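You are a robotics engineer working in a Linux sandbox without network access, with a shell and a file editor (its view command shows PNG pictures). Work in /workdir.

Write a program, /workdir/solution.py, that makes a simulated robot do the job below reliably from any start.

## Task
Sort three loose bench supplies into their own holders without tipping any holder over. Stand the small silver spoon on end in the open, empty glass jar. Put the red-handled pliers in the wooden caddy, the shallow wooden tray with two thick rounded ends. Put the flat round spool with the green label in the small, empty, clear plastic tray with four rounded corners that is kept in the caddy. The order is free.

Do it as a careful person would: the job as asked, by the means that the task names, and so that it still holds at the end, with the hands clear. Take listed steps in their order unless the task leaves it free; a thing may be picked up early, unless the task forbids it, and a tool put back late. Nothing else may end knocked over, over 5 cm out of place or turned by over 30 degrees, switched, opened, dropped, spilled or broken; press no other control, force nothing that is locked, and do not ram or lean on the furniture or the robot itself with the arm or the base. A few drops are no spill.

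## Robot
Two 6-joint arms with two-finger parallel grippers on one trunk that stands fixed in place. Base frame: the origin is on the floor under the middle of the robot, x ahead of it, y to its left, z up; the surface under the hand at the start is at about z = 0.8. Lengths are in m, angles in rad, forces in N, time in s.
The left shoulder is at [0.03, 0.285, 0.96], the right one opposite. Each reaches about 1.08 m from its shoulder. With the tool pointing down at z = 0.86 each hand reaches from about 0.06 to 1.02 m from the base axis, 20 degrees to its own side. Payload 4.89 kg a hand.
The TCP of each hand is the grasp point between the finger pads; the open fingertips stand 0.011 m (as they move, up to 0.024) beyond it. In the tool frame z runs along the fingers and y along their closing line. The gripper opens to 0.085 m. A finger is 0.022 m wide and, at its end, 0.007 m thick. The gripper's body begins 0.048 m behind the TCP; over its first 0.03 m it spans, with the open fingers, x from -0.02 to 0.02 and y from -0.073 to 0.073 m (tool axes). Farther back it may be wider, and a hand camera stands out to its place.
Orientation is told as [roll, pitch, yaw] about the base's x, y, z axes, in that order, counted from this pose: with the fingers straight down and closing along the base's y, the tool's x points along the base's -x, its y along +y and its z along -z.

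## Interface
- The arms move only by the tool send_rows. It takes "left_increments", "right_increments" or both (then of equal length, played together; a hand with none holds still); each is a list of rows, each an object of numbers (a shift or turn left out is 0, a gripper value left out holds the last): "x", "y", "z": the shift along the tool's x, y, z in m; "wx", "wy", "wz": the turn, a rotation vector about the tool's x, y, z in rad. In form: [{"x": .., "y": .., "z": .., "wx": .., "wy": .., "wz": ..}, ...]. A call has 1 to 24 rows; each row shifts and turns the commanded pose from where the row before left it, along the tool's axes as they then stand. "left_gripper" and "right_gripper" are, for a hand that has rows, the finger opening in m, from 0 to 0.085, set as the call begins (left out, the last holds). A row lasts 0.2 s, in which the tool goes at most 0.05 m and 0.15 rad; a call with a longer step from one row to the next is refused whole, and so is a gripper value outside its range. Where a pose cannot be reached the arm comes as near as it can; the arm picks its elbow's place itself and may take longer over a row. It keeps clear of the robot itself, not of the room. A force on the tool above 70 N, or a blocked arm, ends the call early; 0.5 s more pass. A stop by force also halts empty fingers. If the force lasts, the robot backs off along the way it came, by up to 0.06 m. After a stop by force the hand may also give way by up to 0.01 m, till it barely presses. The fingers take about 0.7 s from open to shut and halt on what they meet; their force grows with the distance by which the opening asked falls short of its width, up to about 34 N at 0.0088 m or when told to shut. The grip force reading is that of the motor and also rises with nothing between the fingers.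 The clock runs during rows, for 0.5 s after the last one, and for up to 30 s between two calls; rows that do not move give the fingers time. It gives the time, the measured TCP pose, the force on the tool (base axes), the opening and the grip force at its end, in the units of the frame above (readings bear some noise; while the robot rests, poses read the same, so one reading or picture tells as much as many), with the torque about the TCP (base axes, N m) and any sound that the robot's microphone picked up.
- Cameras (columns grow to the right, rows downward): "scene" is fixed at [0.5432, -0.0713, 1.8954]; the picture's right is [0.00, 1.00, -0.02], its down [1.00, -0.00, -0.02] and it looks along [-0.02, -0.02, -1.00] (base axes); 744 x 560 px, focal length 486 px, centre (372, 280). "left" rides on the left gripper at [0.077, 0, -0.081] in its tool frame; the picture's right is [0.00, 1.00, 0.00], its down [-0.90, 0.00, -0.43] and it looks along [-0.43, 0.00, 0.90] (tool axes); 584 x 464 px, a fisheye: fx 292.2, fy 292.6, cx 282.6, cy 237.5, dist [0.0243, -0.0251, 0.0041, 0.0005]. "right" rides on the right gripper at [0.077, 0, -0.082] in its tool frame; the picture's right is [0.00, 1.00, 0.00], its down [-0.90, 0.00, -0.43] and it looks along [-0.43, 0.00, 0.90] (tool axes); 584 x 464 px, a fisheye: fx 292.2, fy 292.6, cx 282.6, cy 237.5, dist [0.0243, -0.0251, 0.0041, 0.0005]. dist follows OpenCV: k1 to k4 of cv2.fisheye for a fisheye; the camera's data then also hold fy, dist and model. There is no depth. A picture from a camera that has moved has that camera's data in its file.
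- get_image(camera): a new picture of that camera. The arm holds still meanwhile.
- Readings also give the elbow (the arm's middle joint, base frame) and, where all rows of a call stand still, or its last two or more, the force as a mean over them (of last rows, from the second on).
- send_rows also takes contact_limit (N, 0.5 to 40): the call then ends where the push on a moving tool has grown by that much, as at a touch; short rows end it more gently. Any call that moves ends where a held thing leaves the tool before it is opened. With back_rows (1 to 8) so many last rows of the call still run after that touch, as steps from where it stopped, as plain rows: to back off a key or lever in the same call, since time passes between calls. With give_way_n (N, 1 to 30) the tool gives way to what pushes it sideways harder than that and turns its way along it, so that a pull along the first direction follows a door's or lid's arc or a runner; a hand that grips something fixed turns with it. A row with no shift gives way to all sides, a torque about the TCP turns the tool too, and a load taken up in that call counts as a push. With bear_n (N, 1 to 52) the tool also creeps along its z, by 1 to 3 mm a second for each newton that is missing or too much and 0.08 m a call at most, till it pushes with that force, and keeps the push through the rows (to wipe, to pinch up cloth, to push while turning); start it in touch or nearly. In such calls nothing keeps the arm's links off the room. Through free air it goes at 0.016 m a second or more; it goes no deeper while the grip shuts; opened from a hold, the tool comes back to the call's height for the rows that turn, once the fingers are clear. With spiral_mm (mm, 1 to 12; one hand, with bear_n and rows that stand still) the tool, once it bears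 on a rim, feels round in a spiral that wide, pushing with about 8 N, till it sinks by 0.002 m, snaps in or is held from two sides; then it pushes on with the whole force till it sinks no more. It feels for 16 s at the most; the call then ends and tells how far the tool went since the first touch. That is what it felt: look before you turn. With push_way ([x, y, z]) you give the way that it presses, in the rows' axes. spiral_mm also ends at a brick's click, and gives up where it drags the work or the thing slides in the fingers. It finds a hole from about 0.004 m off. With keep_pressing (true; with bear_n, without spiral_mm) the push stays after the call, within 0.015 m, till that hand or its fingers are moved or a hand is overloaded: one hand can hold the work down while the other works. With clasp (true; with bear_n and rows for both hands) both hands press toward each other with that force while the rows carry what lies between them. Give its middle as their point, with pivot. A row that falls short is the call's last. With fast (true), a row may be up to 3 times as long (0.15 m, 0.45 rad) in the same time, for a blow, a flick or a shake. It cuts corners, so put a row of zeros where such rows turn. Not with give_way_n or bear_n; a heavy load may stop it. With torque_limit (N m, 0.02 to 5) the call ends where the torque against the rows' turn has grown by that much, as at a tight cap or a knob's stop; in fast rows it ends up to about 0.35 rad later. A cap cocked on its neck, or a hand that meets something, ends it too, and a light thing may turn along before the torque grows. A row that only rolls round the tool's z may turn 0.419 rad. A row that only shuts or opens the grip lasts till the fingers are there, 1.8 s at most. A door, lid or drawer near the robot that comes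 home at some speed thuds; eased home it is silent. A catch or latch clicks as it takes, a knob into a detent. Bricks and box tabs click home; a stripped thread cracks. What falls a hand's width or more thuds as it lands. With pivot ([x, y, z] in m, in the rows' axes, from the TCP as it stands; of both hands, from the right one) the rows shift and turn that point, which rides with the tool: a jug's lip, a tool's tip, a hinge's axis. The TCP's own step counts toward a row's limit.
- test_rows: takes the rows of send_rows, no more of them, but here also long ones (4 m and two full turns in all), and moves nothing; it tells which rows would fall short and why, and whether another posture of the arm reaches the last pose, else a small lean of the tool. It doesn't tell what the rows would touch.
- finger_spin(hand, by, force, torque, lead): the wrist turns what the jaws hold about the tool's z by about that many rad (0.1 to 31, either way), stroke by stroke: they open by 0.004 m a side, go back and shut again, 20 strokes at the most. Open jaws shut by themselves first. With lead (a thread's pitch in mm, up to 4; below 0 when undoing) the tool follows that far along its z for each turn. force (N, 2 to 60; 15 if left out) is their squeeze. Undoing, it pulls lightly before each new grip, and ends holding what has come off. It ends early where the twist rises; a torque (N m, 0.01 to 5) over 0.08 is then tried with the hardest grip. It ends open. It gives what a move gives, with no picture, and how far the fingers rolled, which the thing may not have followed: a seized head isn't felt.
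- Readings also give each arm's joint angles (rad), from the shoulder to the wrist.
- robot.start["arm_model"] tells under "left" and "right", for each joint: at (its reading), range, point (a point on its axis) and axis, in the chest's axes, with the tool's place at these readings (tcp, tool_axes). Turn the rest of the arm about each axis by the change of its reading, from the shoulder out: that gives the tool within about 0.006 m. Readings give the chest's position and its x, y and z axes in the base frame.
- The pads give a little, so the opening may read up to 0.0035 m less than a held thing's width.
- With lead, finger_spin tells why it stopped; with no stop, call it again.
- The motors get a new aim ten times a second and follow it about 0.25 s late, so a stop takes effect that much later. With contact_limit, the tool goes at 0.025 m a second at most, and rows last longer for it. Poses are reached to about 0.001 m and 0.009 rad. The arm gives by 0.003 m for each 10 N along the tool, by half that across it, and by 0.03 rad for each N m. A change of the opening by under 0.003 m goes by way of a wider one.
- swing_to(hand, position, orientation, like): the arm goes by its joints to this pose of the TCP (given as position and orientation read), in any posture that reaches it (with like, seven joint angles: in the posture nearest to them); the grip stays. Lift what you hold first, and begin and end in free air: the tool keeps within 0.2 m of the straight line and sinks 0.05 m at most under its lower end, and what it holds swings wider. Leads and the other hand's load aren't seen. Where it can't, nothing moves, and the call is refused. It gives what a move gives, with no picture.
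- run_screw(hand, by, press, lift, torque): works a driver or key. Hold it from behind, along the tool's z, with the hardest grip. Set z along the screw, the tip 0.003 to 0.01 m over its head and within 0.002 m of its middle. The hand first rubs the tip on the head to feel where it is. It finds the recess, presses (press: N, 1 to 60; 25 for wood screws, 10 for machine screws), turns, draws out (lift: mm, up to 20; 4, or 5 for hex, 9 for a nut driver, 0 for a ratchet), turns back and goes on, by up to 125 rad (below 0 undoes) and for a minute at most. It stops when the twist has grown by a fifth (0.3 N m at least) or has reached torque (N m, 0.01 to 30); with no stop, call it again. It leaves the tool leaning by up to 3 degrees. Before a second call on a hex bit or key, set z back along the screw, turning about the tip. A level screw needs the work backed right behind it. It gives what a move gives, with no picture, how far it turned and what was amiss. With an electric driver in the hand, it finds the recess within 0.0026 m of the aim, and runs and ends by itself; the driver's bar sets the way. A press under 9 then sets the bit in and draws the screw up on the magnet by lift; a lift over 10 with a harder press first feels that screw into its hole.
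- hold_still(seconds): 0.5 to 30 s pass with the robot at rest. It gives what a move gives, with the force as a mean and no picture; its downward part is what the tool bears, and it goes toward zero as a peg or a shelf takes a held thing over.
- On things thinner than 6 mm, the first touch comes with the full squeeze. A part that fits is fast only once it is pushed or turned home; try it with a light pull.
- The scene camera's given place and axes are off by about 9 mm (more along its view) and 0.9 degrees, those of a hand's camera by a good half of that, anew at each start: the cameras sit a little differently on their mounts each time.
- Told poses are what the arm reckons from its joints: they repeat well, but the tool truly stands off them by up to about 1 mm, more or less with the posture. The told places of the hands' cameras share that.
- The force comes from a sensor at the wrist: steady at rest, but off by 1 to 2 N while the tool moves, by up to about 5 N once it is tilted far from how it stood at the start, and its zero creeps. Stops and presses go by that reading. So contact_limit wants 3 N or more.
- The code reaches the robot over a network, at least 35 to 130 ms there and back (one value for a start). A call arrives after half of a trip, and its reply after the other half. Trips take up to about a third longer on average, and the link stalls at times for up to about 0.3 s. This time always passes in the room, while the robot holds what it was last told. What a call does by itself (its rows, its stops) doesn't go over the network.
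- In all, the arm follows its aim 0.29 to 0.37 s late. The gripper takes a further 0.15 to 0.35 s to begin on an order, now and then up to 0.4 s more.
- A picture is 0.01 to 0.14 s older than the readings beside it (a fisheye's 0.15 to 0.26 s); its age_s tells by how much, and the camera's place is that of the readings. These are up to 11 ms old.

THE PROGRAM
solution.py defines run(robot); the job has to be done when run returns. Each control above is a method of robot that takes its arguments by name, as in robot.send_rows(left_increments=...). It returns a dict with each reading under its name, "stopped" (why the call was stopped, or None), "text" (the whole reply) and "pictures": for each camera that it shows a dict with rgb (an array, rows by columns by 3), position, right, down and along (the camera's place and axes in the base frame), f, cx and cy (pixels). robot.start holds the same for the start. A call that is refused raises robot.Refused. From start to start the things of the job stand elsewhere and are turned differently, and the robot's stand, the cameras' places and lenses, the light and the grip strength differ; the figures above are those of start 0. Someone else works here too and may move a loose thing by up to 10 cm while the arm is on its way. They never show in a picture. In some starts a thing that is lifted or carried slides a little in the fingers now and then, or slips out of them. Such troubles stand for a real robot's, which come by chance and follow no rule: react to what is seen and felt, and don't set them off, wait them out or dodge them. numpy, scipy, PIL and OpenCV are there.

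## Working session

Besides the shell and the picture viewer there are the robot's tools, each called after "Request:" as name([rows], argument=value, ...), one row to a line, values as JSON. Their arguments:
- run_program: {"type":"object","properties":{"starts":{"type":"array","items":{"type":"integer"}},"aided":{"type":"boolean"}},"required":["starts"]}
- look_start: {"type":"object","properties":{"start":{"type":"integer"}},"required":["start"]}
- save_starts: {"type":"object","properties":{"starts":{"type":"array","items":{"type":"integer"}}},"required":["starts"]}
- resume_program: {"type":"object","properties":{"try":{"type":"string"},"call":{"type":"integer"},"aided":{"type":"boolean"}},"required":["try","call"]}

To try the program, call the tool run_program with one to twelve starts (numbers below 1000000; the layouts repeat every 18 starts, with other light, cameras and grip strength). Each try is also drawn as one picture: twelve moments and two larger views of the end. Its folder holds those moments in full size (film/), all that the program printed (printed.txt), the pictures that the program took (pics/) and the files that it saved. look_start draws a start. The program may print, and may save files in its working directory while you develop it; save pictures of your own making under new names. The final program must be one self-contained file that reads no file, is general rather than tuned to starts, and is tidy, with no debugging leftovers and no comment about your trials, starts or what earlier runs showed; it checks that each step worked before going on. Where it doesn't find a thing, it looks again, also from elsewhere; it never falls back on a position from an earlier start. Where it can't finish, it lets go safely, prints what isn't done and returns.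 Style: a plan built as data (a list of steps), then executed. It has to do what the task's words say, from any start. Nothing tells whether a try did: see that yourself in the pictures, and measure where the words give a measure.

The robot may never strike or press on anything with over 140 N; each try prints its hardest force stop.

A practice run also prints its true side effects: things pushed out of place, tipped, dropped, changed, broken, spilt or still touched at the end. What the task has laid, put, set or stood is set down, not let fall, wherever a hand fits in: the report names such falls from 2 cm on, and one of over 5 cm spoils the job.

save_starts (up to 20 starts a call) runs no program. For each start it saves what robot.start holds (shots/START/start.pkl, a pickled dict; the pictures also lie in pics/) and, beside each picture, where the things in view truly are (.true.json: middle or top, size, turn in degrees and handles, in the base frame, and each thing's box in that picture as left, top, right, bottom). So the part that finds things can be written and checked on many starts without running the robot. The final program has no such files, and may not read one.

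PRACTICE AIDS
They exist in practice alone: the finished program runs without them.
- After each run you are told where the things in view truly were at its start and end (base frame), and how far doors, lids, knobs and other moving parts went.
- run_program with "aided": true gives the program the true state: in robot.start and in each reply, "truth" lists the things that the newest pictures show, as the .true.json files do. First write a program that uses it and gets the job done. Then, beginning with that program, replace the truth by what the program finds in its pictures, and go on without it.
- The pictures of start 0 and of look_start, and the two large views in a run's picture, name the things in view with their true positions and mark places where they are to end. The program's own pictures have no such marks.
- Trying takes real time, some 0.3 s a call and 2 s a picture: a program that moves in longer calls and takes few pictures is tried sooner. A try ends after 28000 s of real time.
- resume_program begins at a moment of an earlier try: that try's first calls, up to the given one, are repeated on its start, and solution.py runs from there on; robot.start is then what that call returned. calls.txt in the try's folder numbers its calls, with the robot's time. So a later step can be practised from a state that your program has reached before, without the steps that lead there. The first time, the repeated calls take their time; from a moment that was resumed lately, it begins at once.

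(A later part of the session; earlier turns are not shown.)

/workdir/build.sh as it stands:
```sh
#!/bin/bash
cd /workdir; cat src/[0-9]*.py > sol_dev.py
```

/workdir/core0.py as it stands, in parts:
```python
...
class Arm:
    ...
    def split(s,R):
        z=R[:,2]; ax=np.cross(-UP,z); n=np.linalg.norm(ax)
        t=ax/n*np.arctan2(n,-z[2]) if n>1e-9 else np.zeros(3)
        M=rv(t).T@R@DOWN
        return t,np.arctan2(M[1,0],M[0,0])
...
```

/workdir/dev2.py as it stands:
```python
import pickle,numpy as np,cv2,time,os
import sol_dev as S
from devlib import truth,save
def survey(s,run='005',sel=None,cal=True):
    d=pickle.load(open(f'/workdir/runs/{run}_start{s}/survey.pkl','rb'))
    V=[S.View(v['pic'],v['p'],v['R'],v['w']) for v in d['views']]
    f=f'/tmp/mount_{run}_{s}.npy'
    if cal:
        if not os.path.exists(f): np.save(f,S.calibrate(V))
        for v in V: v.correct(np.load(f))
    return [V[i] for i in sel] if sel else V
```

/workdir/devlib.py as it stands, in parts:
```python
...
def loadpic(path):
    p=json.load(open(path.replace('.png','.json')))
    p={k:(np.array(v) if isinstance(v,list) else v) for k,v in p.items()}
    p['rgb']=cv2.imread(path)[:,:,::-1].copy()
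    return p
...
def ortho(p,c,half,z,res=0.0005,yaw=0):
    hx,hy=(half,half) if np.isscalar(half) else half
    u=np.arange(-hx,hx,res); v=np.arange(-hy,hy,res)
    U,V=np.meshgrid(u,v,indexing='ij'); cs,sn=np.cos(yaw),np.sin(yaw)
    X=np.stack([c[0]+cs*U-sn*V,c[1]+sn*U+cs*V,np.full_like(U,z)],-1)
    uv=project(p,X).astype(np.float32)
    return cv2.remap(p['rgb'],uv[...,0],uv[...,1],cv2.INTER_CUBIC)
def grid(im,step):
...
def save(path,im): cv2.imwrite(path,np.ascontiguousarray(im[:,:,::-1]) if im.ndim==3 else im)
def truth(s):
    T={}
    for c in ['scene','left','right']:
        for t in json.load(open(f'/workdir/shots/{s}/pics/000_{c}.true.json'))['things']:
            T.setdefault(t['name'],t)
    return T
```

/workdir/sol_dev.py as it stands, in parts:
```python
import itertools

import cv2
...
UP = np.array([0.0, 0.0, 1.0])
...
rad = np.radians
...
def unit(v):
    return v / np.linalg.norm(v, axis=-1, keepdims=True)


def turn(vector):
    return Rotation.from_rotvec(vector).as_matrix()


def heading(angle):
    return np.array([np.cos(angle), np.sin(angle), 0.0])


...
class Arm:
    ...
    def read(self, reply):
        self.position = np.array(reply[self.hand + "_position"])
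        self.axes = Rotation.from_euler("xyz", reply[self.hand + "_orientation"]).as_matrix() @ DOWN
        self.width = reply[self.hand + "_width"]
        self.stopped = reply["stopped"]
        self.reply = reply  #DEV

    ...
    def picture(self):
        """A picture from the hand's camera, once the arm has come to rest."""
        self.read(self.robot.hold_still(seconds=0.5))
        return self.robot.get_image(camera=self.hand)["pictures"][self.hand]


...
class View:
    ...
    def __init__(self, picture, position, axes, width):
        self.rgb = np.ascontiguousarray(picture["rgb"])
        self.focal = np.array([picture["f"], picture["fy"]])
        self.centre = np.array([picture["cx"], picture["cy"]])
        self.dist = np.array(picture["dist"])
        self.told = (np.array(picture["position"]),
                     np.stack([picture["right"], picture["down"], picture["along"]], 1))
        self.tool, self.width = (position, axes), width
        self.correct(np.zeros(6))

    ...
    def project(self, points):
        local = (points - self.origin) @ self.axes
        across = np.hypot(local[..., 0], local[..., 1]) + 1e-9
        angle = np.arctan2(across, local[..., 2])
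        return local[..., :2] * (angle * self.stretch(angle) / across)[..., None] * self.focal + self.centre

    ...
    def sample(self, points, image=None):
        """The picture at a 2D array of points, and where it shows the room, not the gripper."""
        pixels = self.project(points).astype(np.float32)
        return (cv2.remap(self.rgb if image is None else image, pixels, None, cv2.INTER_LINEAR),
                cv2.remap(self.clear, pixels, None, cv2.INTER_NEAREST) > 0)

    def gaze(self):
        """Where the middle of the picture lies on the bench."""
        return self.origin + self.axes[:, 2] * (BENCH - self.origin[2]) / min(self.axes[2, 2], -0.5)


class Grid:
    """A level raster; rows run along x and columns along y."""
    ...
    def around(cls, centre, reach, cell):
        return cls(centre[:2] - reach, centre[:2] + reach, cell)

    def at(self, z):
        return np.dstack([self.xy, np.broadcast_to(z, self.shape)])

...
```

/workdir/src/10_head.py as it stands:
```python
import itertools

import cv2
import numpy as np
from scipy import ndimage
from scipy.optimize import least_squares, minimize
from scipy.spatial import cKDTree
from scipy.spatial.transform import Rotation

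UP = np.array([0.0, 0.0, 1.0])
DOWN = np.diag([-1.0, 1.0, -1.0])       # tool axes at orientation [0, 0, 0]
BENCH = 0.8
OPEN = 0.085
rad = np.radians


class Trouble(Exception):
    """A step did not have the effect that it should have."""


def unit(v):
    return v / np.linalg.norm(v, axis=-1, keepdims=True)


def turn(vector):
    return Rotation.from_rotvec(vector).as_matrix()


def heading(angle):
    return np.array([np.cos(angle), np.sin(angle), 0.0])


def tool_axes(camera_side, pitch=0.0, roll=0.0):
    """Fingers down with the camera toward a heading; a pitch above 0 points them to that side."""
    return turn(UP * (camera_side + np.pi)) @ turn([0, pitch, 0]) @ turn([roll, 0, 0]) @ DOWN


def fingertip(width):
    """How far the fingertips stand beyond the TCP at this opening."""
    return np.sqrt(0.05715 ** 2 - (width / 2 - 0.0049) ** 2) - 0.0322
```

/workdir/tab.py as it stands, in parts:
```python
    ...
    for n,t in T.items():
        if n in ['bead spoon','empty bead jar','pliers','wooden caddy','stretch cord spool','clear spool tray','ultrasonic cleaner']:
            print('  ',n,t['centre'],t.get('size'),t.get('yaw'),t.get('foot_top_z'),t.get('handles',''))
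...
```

View /tmp/m.png

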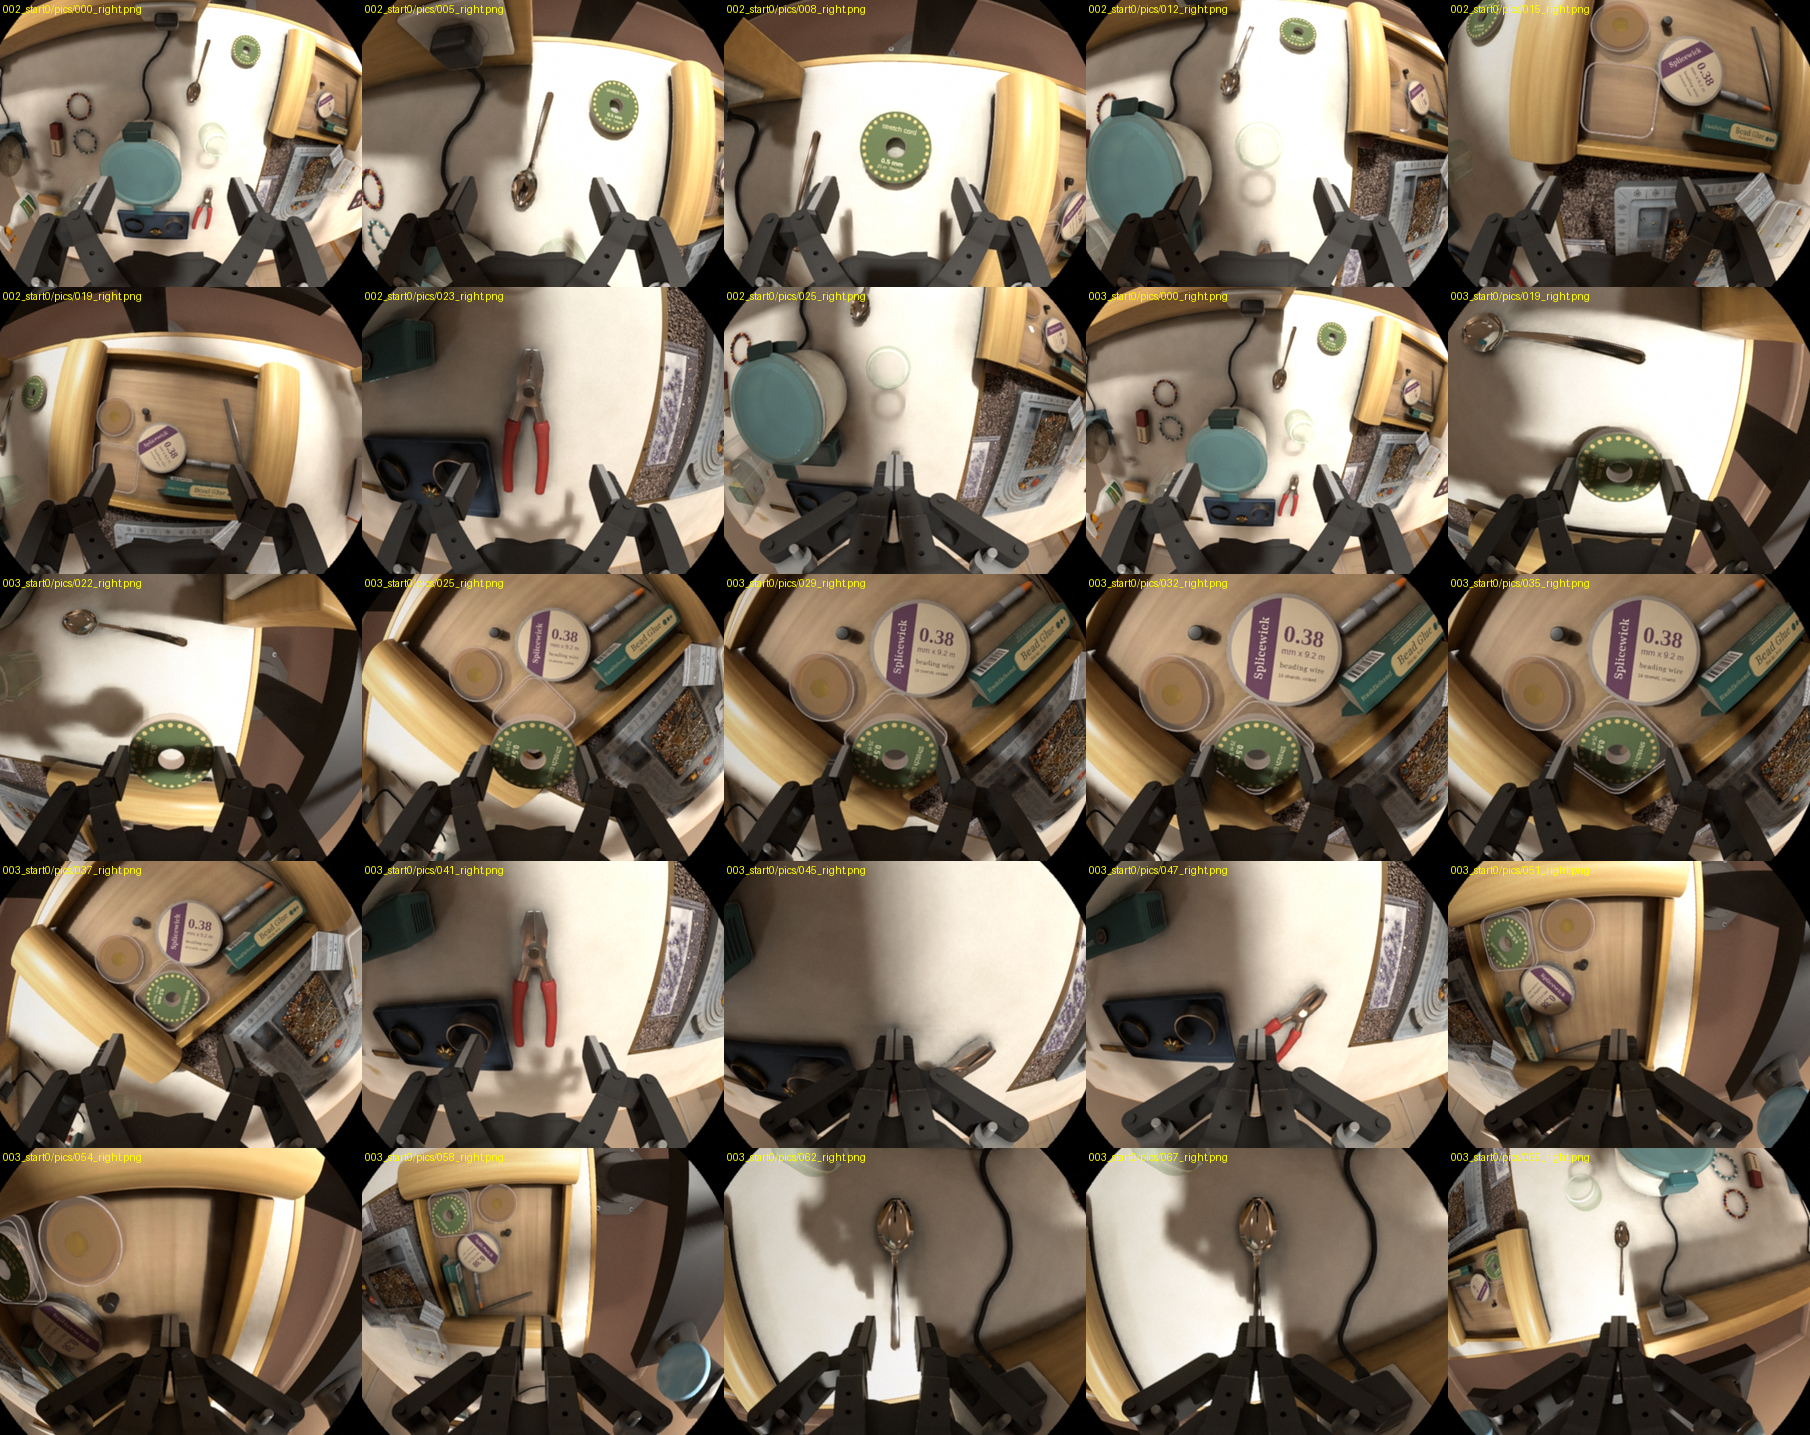

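```bash
cd /workdir && cat > /tmp/o.py <<'E'
import sys; sys.path.insert(0,'/workdir')
from devlib import *
import sol_dev as S
m=np.array([3.3,0.4,-11.9,-4,2,-7.4])*1e-3
def lp(f):
    p=loadpic(f); A=np.stack([p['right'],p['down'],p['along']],1)
    p['position']=p['position']+A@m[:3]; A=A@S.turn(m[3:]); p['right'],p['down'],p['along']=A.T
    return p
r=np.radians
a=grid(ortho(lp('runs/002_start0/pics/008_right.png'),[0.447,-0.14],0.05,0.812,0.0002),50)
b=grid(ortho(lp('runs/002_start0/pics/015_right.png'),[0.573,0.038],0.05,0.818,0.0002,r(83)),50)
c=grid(ortho(lp('runs/002_start0/pics/025_right.png'),[0.64,-0.203],0.05,0.878,0.0002),50)
d=grid(ortho(lp('runs/002_start0/pics/023_right.png'),[0.879,-0.19],(0.1,0.04),0.812,0.0002,r(176)),50)
e=grid(ortho(lp('runs/002_start0/pics/005_right.png'),[0.499,-0.236],(0.1,0.04),0.808,0.0002,r(-15)),50)
f=grid(ortho(lp('runs/003_start0/pics/019_right.png'),[0.499,-0.236],(0.1,0.04),0.808,0.0002,r(-15)),50)
W=np.zeros((1500,1500,3),np.uint8)
W[:500]=np.hstack([a,b,c]); W[500:,:1200]=np.hstack([d,e,f])
save('/tmp/m.png',W)
E
python /tmp/o.py
```

```text
(no output)
```

View /tmp/m.png

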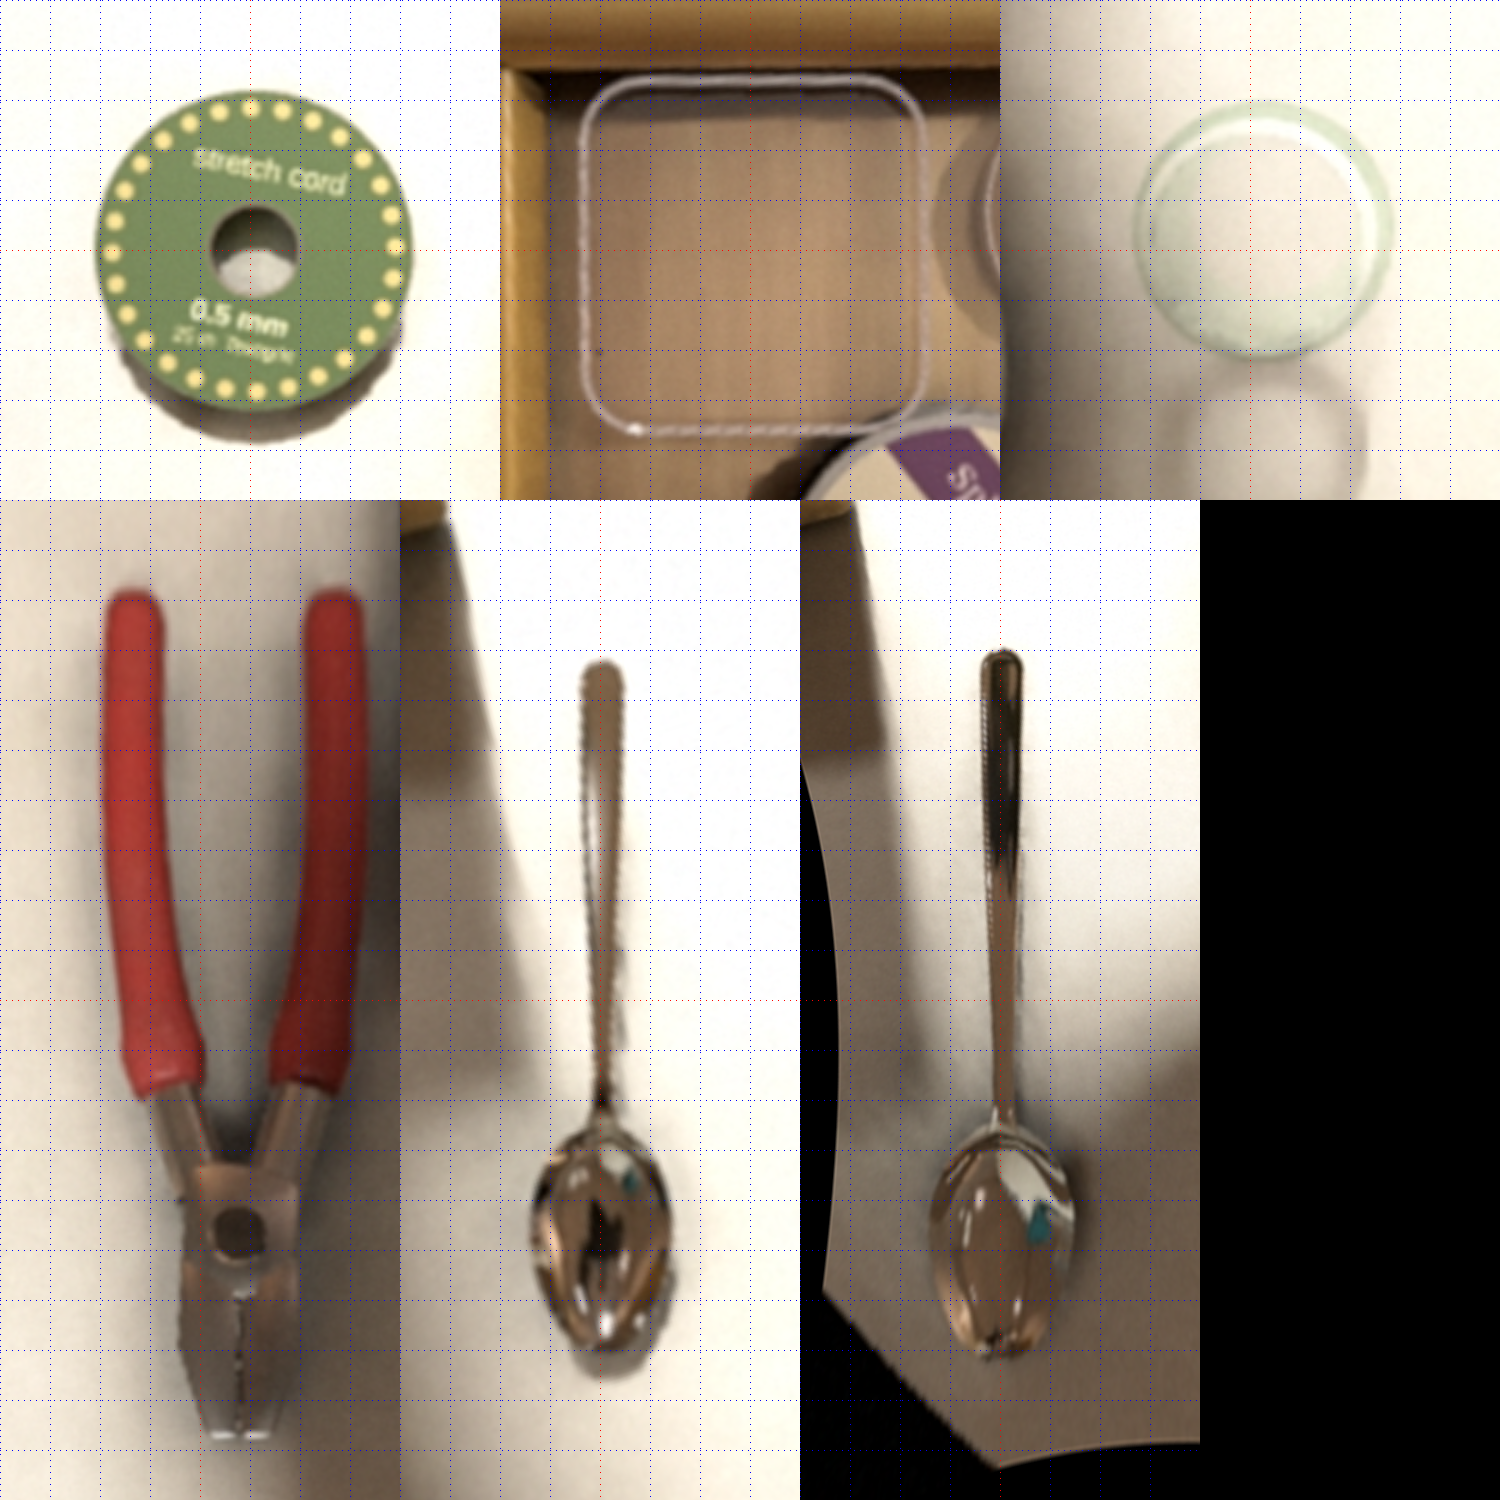

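```bash
cd /workdir && cat > /tmp/o.py <<'E'
import sys; sys.path.insert(0,'/workdir')
from dev2 import *
rows=[]
for s in (0,5,8,10,11,13,15,17):
    V=survey(s); c=np.array(truth(s)['empty bead jar']['centre']); c[2]=0.878
    g=S.Grid.around(c,0.055,0.0005)
    V=[v for v in V if v.sample(c[None,None])[1].all()]
    V=sorted(V,key=lambda v:np.linalg.norm(v.origin-c))[:6]
    ims=[v.sample(g.at(0.878))[0][:220,:220] for v in V]
    m=np.mean([np.log(i+20.) for i in ims],0)
    hp=m-cv2.GaussianBlur(m,(0,0),8)
    t=hp@[-0.5,1,-0.5]
    ims+=[np.clip(128+hp*1500,0,255).astype(np.uint8),np.repeat(np.clip(128+t*6000,0,255).astype(np.uint8)[...,None],3,2)]
    for i in ims[-2:]: i[110,::4]=(255,0,0); i[::4,110]=(255,0,0)
    rows.append(np.hstack(ims))
save('/tmp/m.png',np.vstack(rows))
E
python /tmp/o.py
```

```text
(no output)
```

View /tmp/m.png

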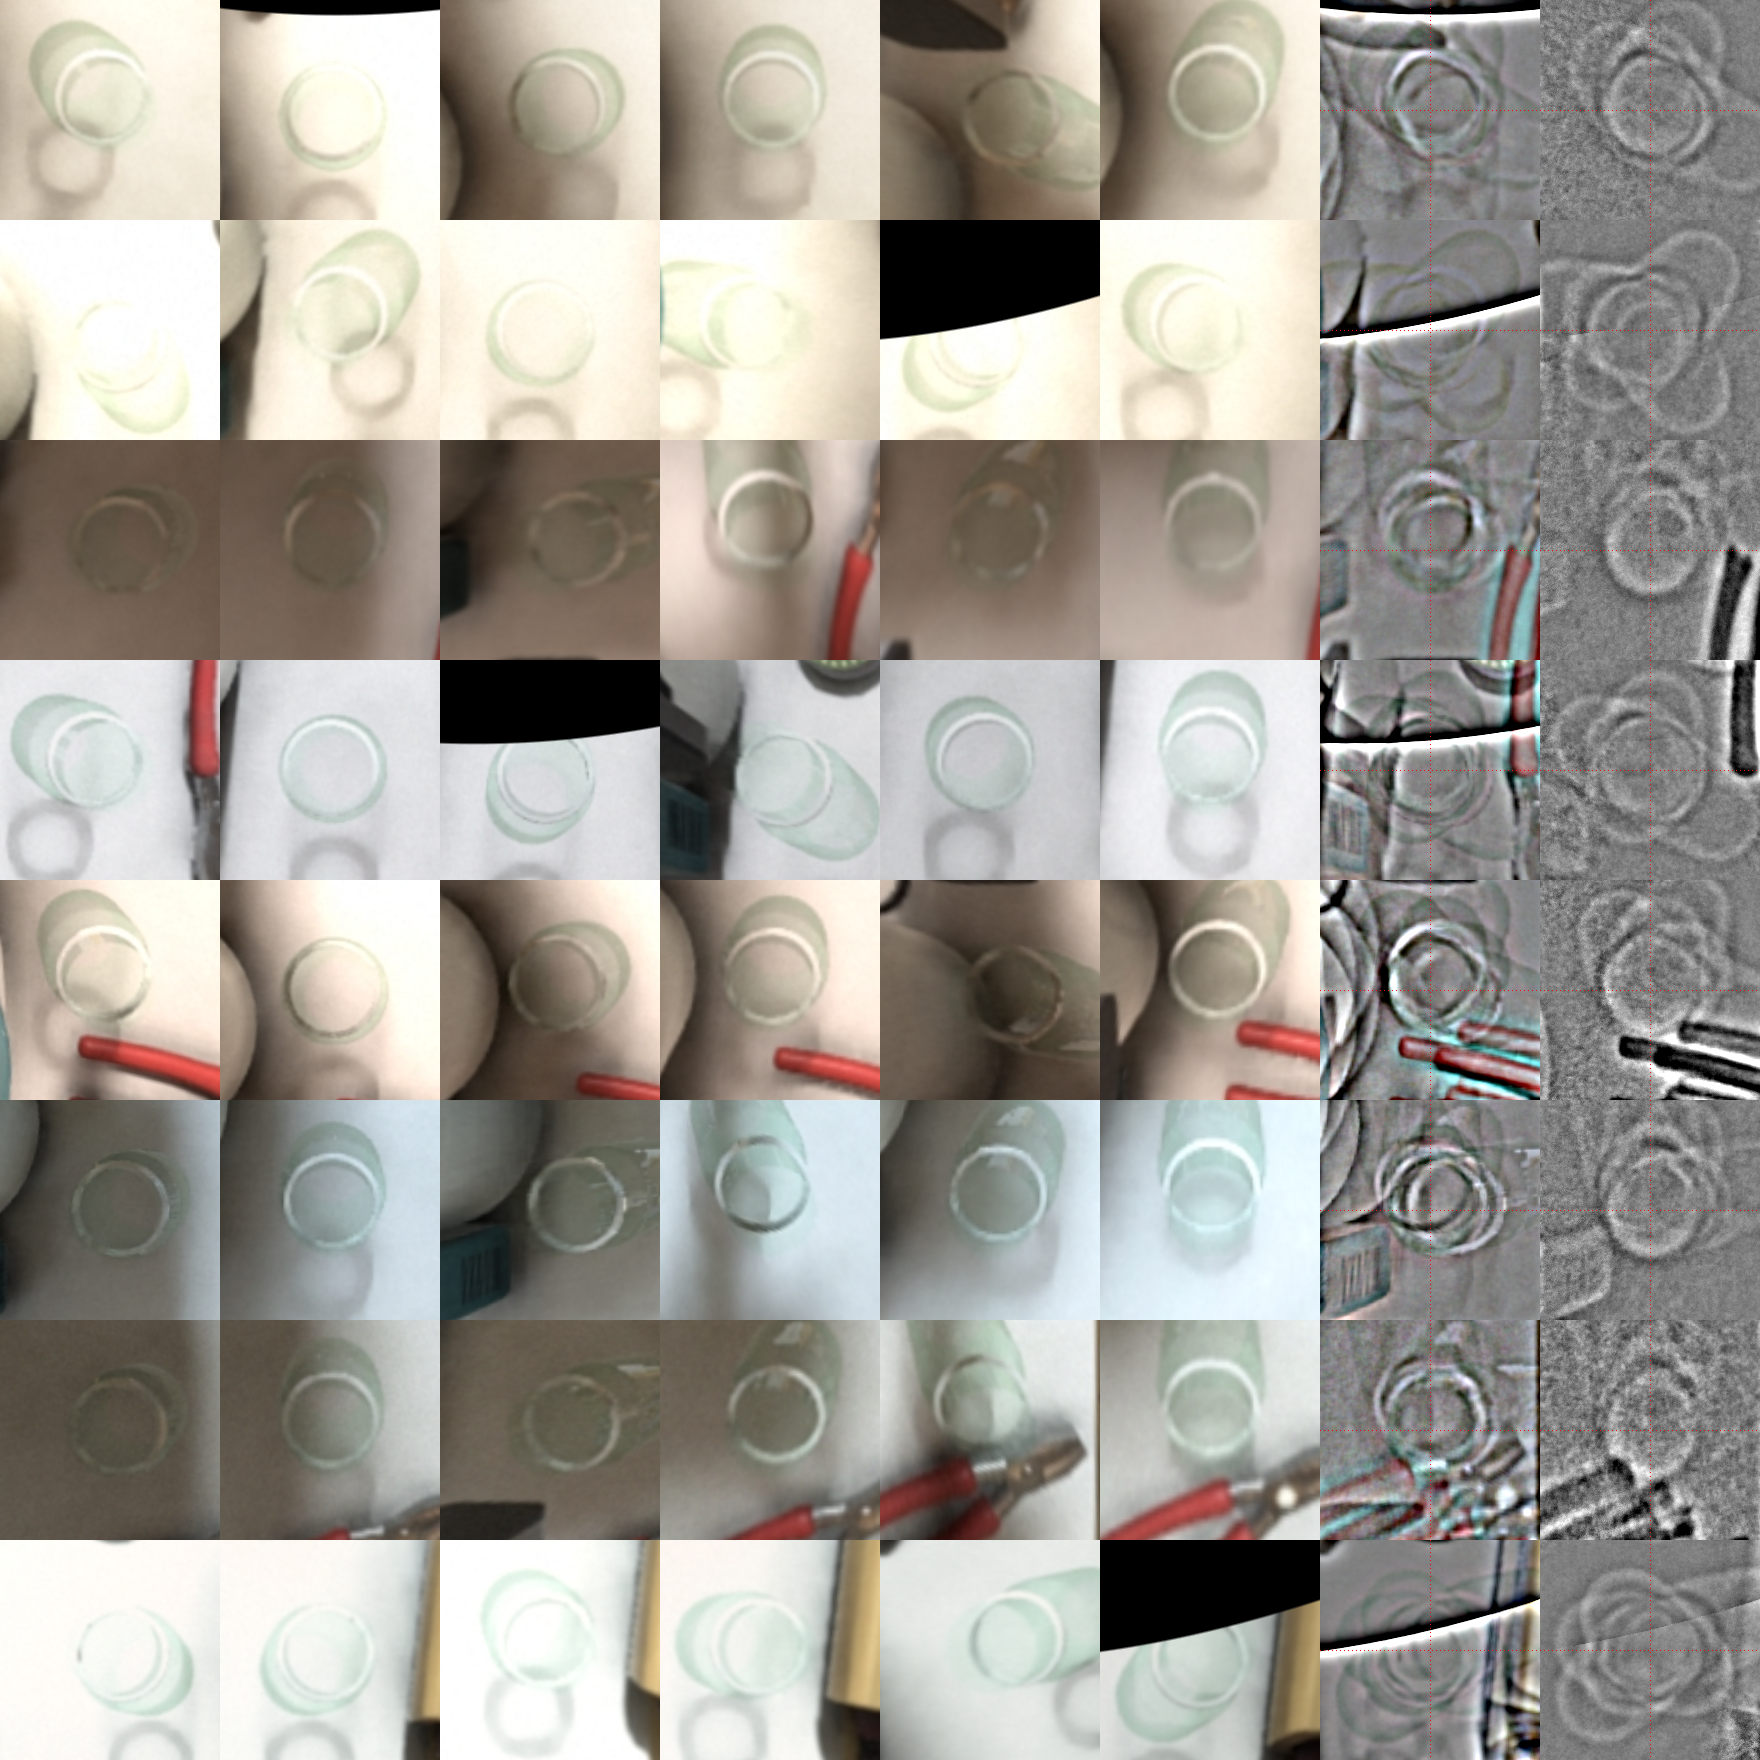

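```bash
cd /workdir && cat > src/50_fit.py <<'E'

# ---------------------------------------------------------------- finding a shape in pictures
# A cue tests three colours in a row (a, b, c; logarithms) at many places of a thing.

def soft(value, scale):
    return value / (abs(value) + scale)


def dot(a, b):
    return np.einsum("...i,...i->...", a, b)


def blend(colours, *weights):
    return colours @ np.float32(weights)


def edge(a, b, c):
    return soft(np.sqrt(dot(a - c, a - c)), 0.3)


def stripe(a, b, c):
    return soft(np.sqrt(np.maximum(dot(b - a, b - c), 0)), 0.2)


def faint_stripe(a, b, c):
    return soft(np.sqrt(np.maximum(dot(b - a, b - c), 0)), 0.06)


def light(a, b, c):
    return soft(np.maximum(np.minimum(blend(b - a, 1, 1, 1), blend(b - c, 1, 1, 1)), 0), 0.4)


def redder(a, b, c):
    return soft(blend(a - c, 1, -1, 0), 0.4)


def greener(a, b, c):
    return soft(blend(a - c, -0.7, 1, -0.3), 0.1)


def tinted(a, b, c):
    return soft(blend(a - c, -0.5, 1, -0.5), 0.015)


def yellower(a, b, c):
    return soft(blend(a - c, 0.5, 0.5, -1), 0.3)


Cue = collections.namedtuple("Cue", "test reach points normals weight")


def trace(path, count):
    """Evenly spread points on a path, and the normals to its right."""
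    path = np.array(path, float)
    run = np.r_[0, np.cumsum(np.linalg.norm(np.diff(path, axis=0), axis=1))]
    ahead, behind = (np.stack([np.interp((np.arange(count) + 0.5 + side) / count * run[-1], run, column)
                               for column in path.T], 1) for side in (0.02, -0.02))
    return (ahead + behind) / 2, unit(np.cross(ahead - behind, UP))


def cue(test, reach, path, count, weight=1.0):
    """A test across a path (in mm) that has the inside to its left."""
    points, normals = trace(path, count)
    return [Cue(test, reach / 1000, points / 1000, normals, weight)]


def line_cue(test, reach, path, count, weight=1.0):
    """A test that must answer across a path and not along it, which sets a line apart from clutter."""
    across, = cue(test, reach, path, count, weight)
    return [across, across._replace(normals=np.cross(UP, across.normals), weight=-weight)]


def circle(radius, z):
    return [radius * heading(angle) + z * UP for angle in np.linspace(0, 2 * np.pi, 113)]


def mirrored(path):
    return [(x, -y, z) for x, y, z in reversed(path)]


def frame(position, axes=np.eye(3)):
    pose = np.eye(4)
    pose[:3, :3], pose[:3, 3] = axes, position
    return pose


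def apply(pose, points):
    return points @ pose[:3, :3].T + pose[:3, 3]


def rate(cues, views, poses):
    """How well the views bear out each of the poses, from 0 to about 1."""
    probes = np.vstack([c.points + side * c.reach * c.normals for c in cues for side in (-1, 0, 1)])
    points = (probes @ poses[:, :3, :3].transpose(0, 2, 1) + poses[:, None, :3, 3]).astype(np.float32)
    ends = np.cumsum([len(c.points) for c in cues for _ in range(3)])[:-1]
    total, seen = np.zeros((2, len(cues), len(poses)))
    for view in views:
        colours, clear = (np.split(part, ends, 1) for part in view.sample(points, view.logs))
        for k, c in enumerate(cues):
            visible = clear[3 * k] & clear[3 * k + 2]
            total[k] += (c.test(*colours[3 * k:3 * k + 3]) * visible).mean(1)
            seen[k] += visible.mean(1)
    weights = np.array([c.weight for c in cues])
    return weights @ (total / np.maximum(seen, 0.6)) / weights[weights > 0].sum()


def fit(cues, views, pose, spread, rounds=12):
    """The best pose near a given one, and its rating; spread is in its own axes, as shifts and turns."""
    def varied(steps):
        changes = np.tile(np.eye(4), (len(steps), 1, 1))
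        changes[:, :3, :3], changes[:, :3, 3] = turn(steps[:, 3:] * spread[3:]), steps[:, :3] * spread[:3]
        return pose @ changes

    spread, random = np.array(spread), np.random.default_rng(0)
    middle, scatter = np.zeros(6), np.eye(6)
    for _ in range(rounds):
        steps = np.vstack([middle, random.multivariate_normal(middle, scatter, 40 * np.count_nonzero(spread))])
        best = steps[np.argsort(-rate(cues, views, varied(steps)))[:len(steps) // 10]]
        scatter = 0.75 * np.cov(best.T) + 0.2 * scatter
        middle = best.mean(0)
    found = varied(middle[None])
    return found[0], rate(cues, views, found)[0]


def scan(cues, views, grid, z, angles, count):
    """The most promising level poses all over a grid."""
    def shifted(image, offset):
        return np.roll(image, -np.round(offset[:2] / grid.cell).astype(int), (0, 1))

    directions = [heading(angle) for angle in np.arange(16) * np.pi / 8]
    answers = {}
    for test, reach, level in {(c.test, c.reach, round(c.points[:, 2].mean(), 3)) for c in cues}:
        total, seen = np.zeros((16, *grid.shape), np.float32), np.full(grid.shape, 1e-3, np.float32)
        for view in views:
            points = grid.at(z + level).astype(np.float32)
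            colours, clear = view.sample(points, view.logs)
            weight = ndimage.minimum_filter(clear, 2 * int(reach / grid.cell) + 3) * view.worth(points)
            for k, direction in enumerate(directions[:8]):
                a, c = shifted(colours, -reach * direction), shifted(colours, reach * direction)
                total[k] += weight * test(a, colours, c)
                total[k + 8] += weight * test(c, colours, a)
            seen += weight
        answers[test, reach, level] = total / seen
    best, best_angle = np.full(grid.shape, -1.0, np.float32), np.zeros(grid.shape)
    for angle in angles:
        score, turned = np.zeros(grid.shape, np.float32), turn(UP * angle)
        for c in cues:
            maps = answers[c.test, c.reach, round(c.points[:, 2].mean(), 3)]
            ways = np.argmax(c.normals @ turned.T @ np.transpose(directions), 1)
            score += c.weight / len(ways) * sum(shifted(maps[k], turned @ p) for k, p in zip(ways, c.points))
        best_angle[score > best] = angle
        best = np.maximum(best, score)
    peaks = np.argwhere(best == ndimage.maximum_filter(best, int(0.03 / grid.cell)))
    peaks = sorted(map(tuple, peaks), key=lambda peak: -best[peak])[:count]
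    scan.last = best, [round(float(best[p]), 2) for p in peaks]  #DEV
    return [frame([*grid.xy[peak], z], turn(UP * best_angle[peak])) for peak in peaks]
E
python - <<'E'
import re
p='/workdir/src/10_head.py'; s=open(p).read()
s=s.replace("import itertools\n","import collections\nimport itertools\n"); open(p,'w').write(s)
p='/workdir/src/30_view.py'; s=open(p).read()
s=s.replace("""        self.focal = np.array([picture["f"], picture["fy"]])
        self.centre = np.array([picture["cx"], picture["cy"]])
        self.dist = np.array(picture["dist"])
""","""        self.logs = cv2.GaussianBlur(np.log(self.rgb.astype(np.float32) + 20), (0, 0), 0.8)
        self.focal = np.float32([picture["f"], picture["fy"]])
        self.centre = np.float32([picture["cx"], picture["cy"]])
        self.dist = np.float32(picture["dist"])
""")
s=s.replace("""        local = (points - self.origin) @ self.axes
""","""        local = (np.float32(points) - np.float32(self.origin)) @ np.float32(self.axes)
""")
s=s.replace("pixels = self.project(points).astype(np.float32)","pixels = self.project(points)")
s=s.replace('''    def gaze(self):''','''    def worth(self, points):
        """How much this view counts for these points: the nearer, the more."""
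        rays = points - np.float32(self.origin)
        return (0.1 / dot(rays, rays)) ** 3

    def gaze(self):''')
open(p,'w').write(s)
E
./build.sh; cat > /tmp/o.py <<'E'
import sys; sys.path.insert(0,'/workdir')
from dev2 import *
from sol_dev import *
for s in (0,5,8,10,11,13,15,17):
    V=survey(s); c=np.array(truth(s)['empty bead jar']['centre']); c[2]=0.8
    V=[v for v in V if v.sample(c[None,None])[1].all()]
    V=sorted(V,key=lambda v:np.linalg.norm(v.origin-c))[:6]
    out=[]
    for r in (21,22,23,24,25):
        t=time.time()
        p,sc=fit(line_cue(faint_stripe,2.5,circle(r,66),48),V,frame(c),[.003,.003,.008,0,0,0])
        out.append((round(sc,2),r,np.round((p[:3,3]-c)*1e3,1)))
    out2=[]
    for r in (24,26,28,30):
        p,sc=fit(cue(tinted,2,circle(r,2),48),V,frame(c),[.003,.003,.005,0,0,0])
        out2.append((round(sc,2),r,np.round((p[:3,3]-c)*1e3,1)))
    print(s,max(out,key=lambda o:o[0]),max(out2,key=lambda o:o[0]),round(time.time()-t,2))
E
python /tmp/o.py
```

```text
0 (np.float64(0.46), 24, array([-1. ,  0.4, -3.9])) (np.float64(0.36), 30, array([-0.7,  0.1,  6.6])) 0.36
5 (np.float64(0.24), 24, array([-0.8, -0.8, -3.7])) (np.float64(0.39), 30, array([-0.3, -0.7,  6.5])) 0.4
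8 (np.float64(0.4), 24, array([-0.6,  0.2, -4.7])) (np.float64(0.4), 30, array([-1.3,  0.3,  3.9])) 0.39
10 (np.float64(0.35), 23, array([-2.3, -1.4, -3.7])) (np.float64(0.34), 30, array([-1. ,  0.1,  5.9])) 0.38
11 (np.float64(0.51), 24, array([-1.4, -0.2, -3.7])) (np.float64(0.36), 30, array([-1.6,  0.3,  2. ])) 0.35
13 (np.float64(0.57), 24, array([ 1.3,  0.9, -5. ])) (np.float64(0.43), 30, array([0. , 1.5, 3.5])) 0.35
15 (np.float64(0.48), 23, array([ 0.1,  0.4, -2.7])) (np.float64(0.43), 30, array([-0.1,  1.1,  3.7])) 0.36
17 (np.float64(0.29), 24, array([-1.7,  0.2, -2.8])) (np.float64(0.36), 30, array([-0.4,  0.5,  4.4])) 0.35
```

```bash
cd /workdir && cat > /tmp/o.py <<'E'
import sys; sys.path.insert(0,'/workdir')
from dev2 import *
from sol_dev import *
rows=[]
for s in (0,8,13,15):
    V=survey(s); c=np.array(truth(s)['empty bead jar']['centre'])
    V=[v for v in V if v.sample(c[None,None])[1].all() and np.linalg.norm(v.origin-c)<0.5]
    V=sorted(V,key=lambda v:unit(v.origin-c)[2])[:4]
    ims=[]
    for v in V:
        d=unit(c-v.origin); r=unit(np.cross(d,UP)); dn=np.cross(d,r)
        u=np.linspace(-.07,.07,400); P=c+u[None,:,None]*r+u[:,None,None]*dn
        im=v.sample(P)[0].astype(float); lo,hi=np.percentile(im[100:300,100:300],[1,99]); im=np.clip((im-lo)/(hi-lo)*200+30,0,255).astype(np.uint8)
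        for rr,z in ((30,0),(24,62),(24,78)):
            Q=np.array(circle(rr,z))[::5]/1000+[c[0],c[1],0.8]; ray=Q-v.origin; Q=v.origin+ray*(((c-v.origin)@d)/(ray@d))[:,None]-c
            for q in Q: cv2.circle(im,(int((q@r+.07)/.14*400),int((q@dn+.07)/.14*400)),1,(255,0,0) if z==78 else (0,0,255),-1)
        ims.append(im)
    rows.append(np.hstack(ims))
save('/tmp/m.png',np.vstack(rows))
E
python /tmp/o.py
```

```text
(no output)
```

View /tmp/m.png

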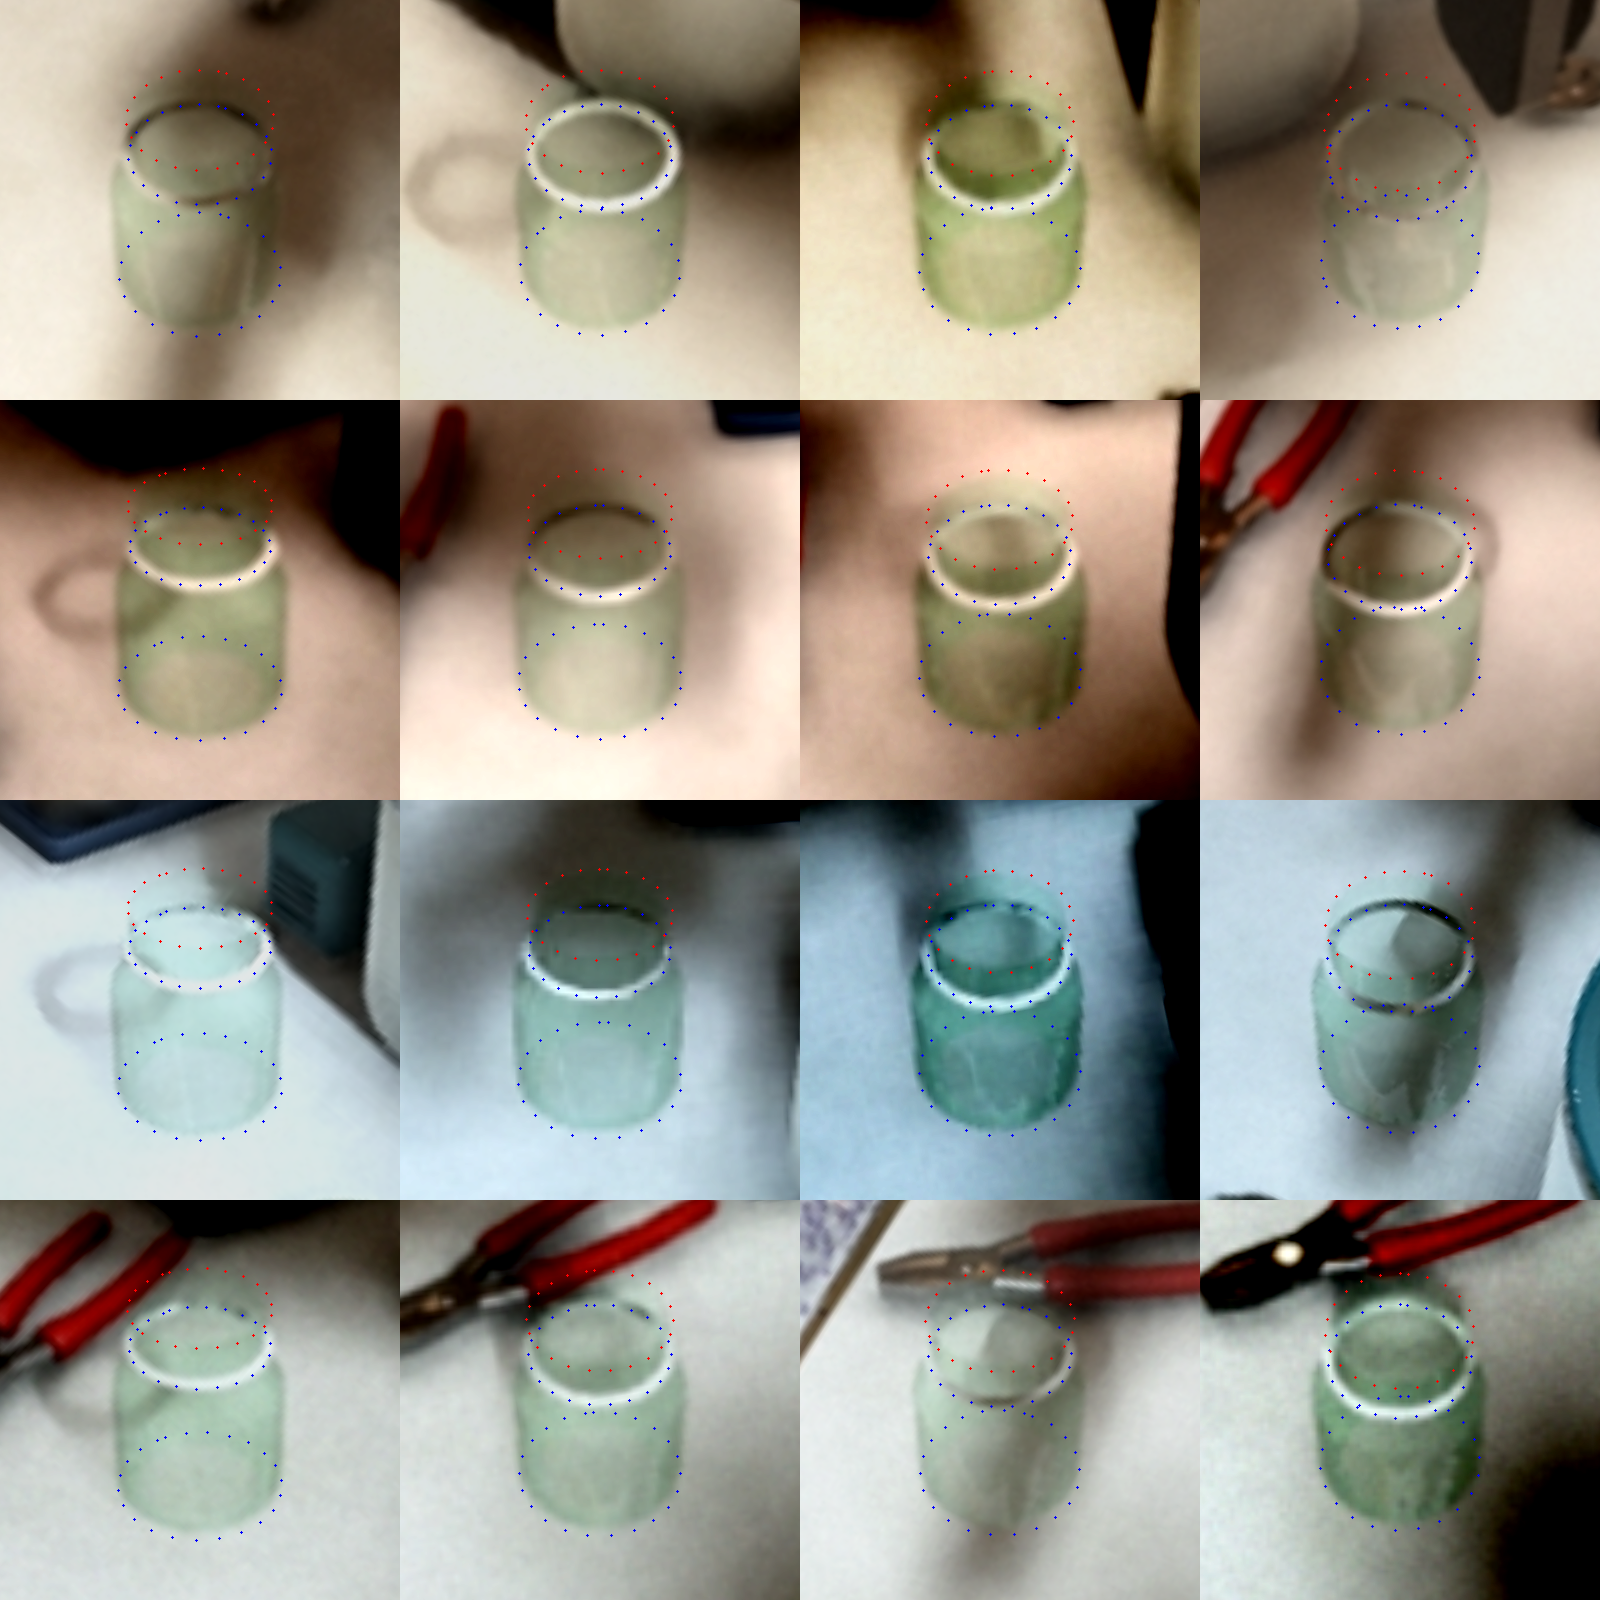

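```bash
cd /workdir && cat > /tmp/o.py <<'E'
import sys; sys.path.insert(0,'/workdir')
from dev2 import *
from sol_dev import *
import devlib
s=0
V=survey(s); T=truth(s)['wooden caddy']; c=np.array(T['centre']); c[2]=0
P=frame(c,turn(UP*rad(83)))
g=Grid([-0.21,-0.14],[0.21,0.14],0.0007)
ims=[]
for k,z in ((14,0.805),(15,0.805),(14,0.83),(15,0.83),(13,0.83),(12,0.83),(4,0.83),(7,0.83)):
    im=V[k].sample(apply(P,g.at(z)))[0][:600,:400].copy()
    for x in range(-200,201,20): im[min(599,int((x/1000+0.21)/0.0007)),::4]=(0,0,255) if x%100 else (255,0,0)
    for y in range(-140,140,20): im[::4,int((y/1000+0.14)/0.0007)]=(0,0,255) if y%100 else (255,0,0)
    cv2.putText(im,f'{k} {z} cam {np.round(apply(np.linalg.inv(P),V[k].origin),2)}',(3,12),0,0.45,(0,120,0),1)
    ims.append(im)
save('/tmp/m.png',np.vstack([np.hstack(ims[:4]),np.hstack(ims[4:])]))
E
python /tmp/o.py
```

```text
(no output)
```

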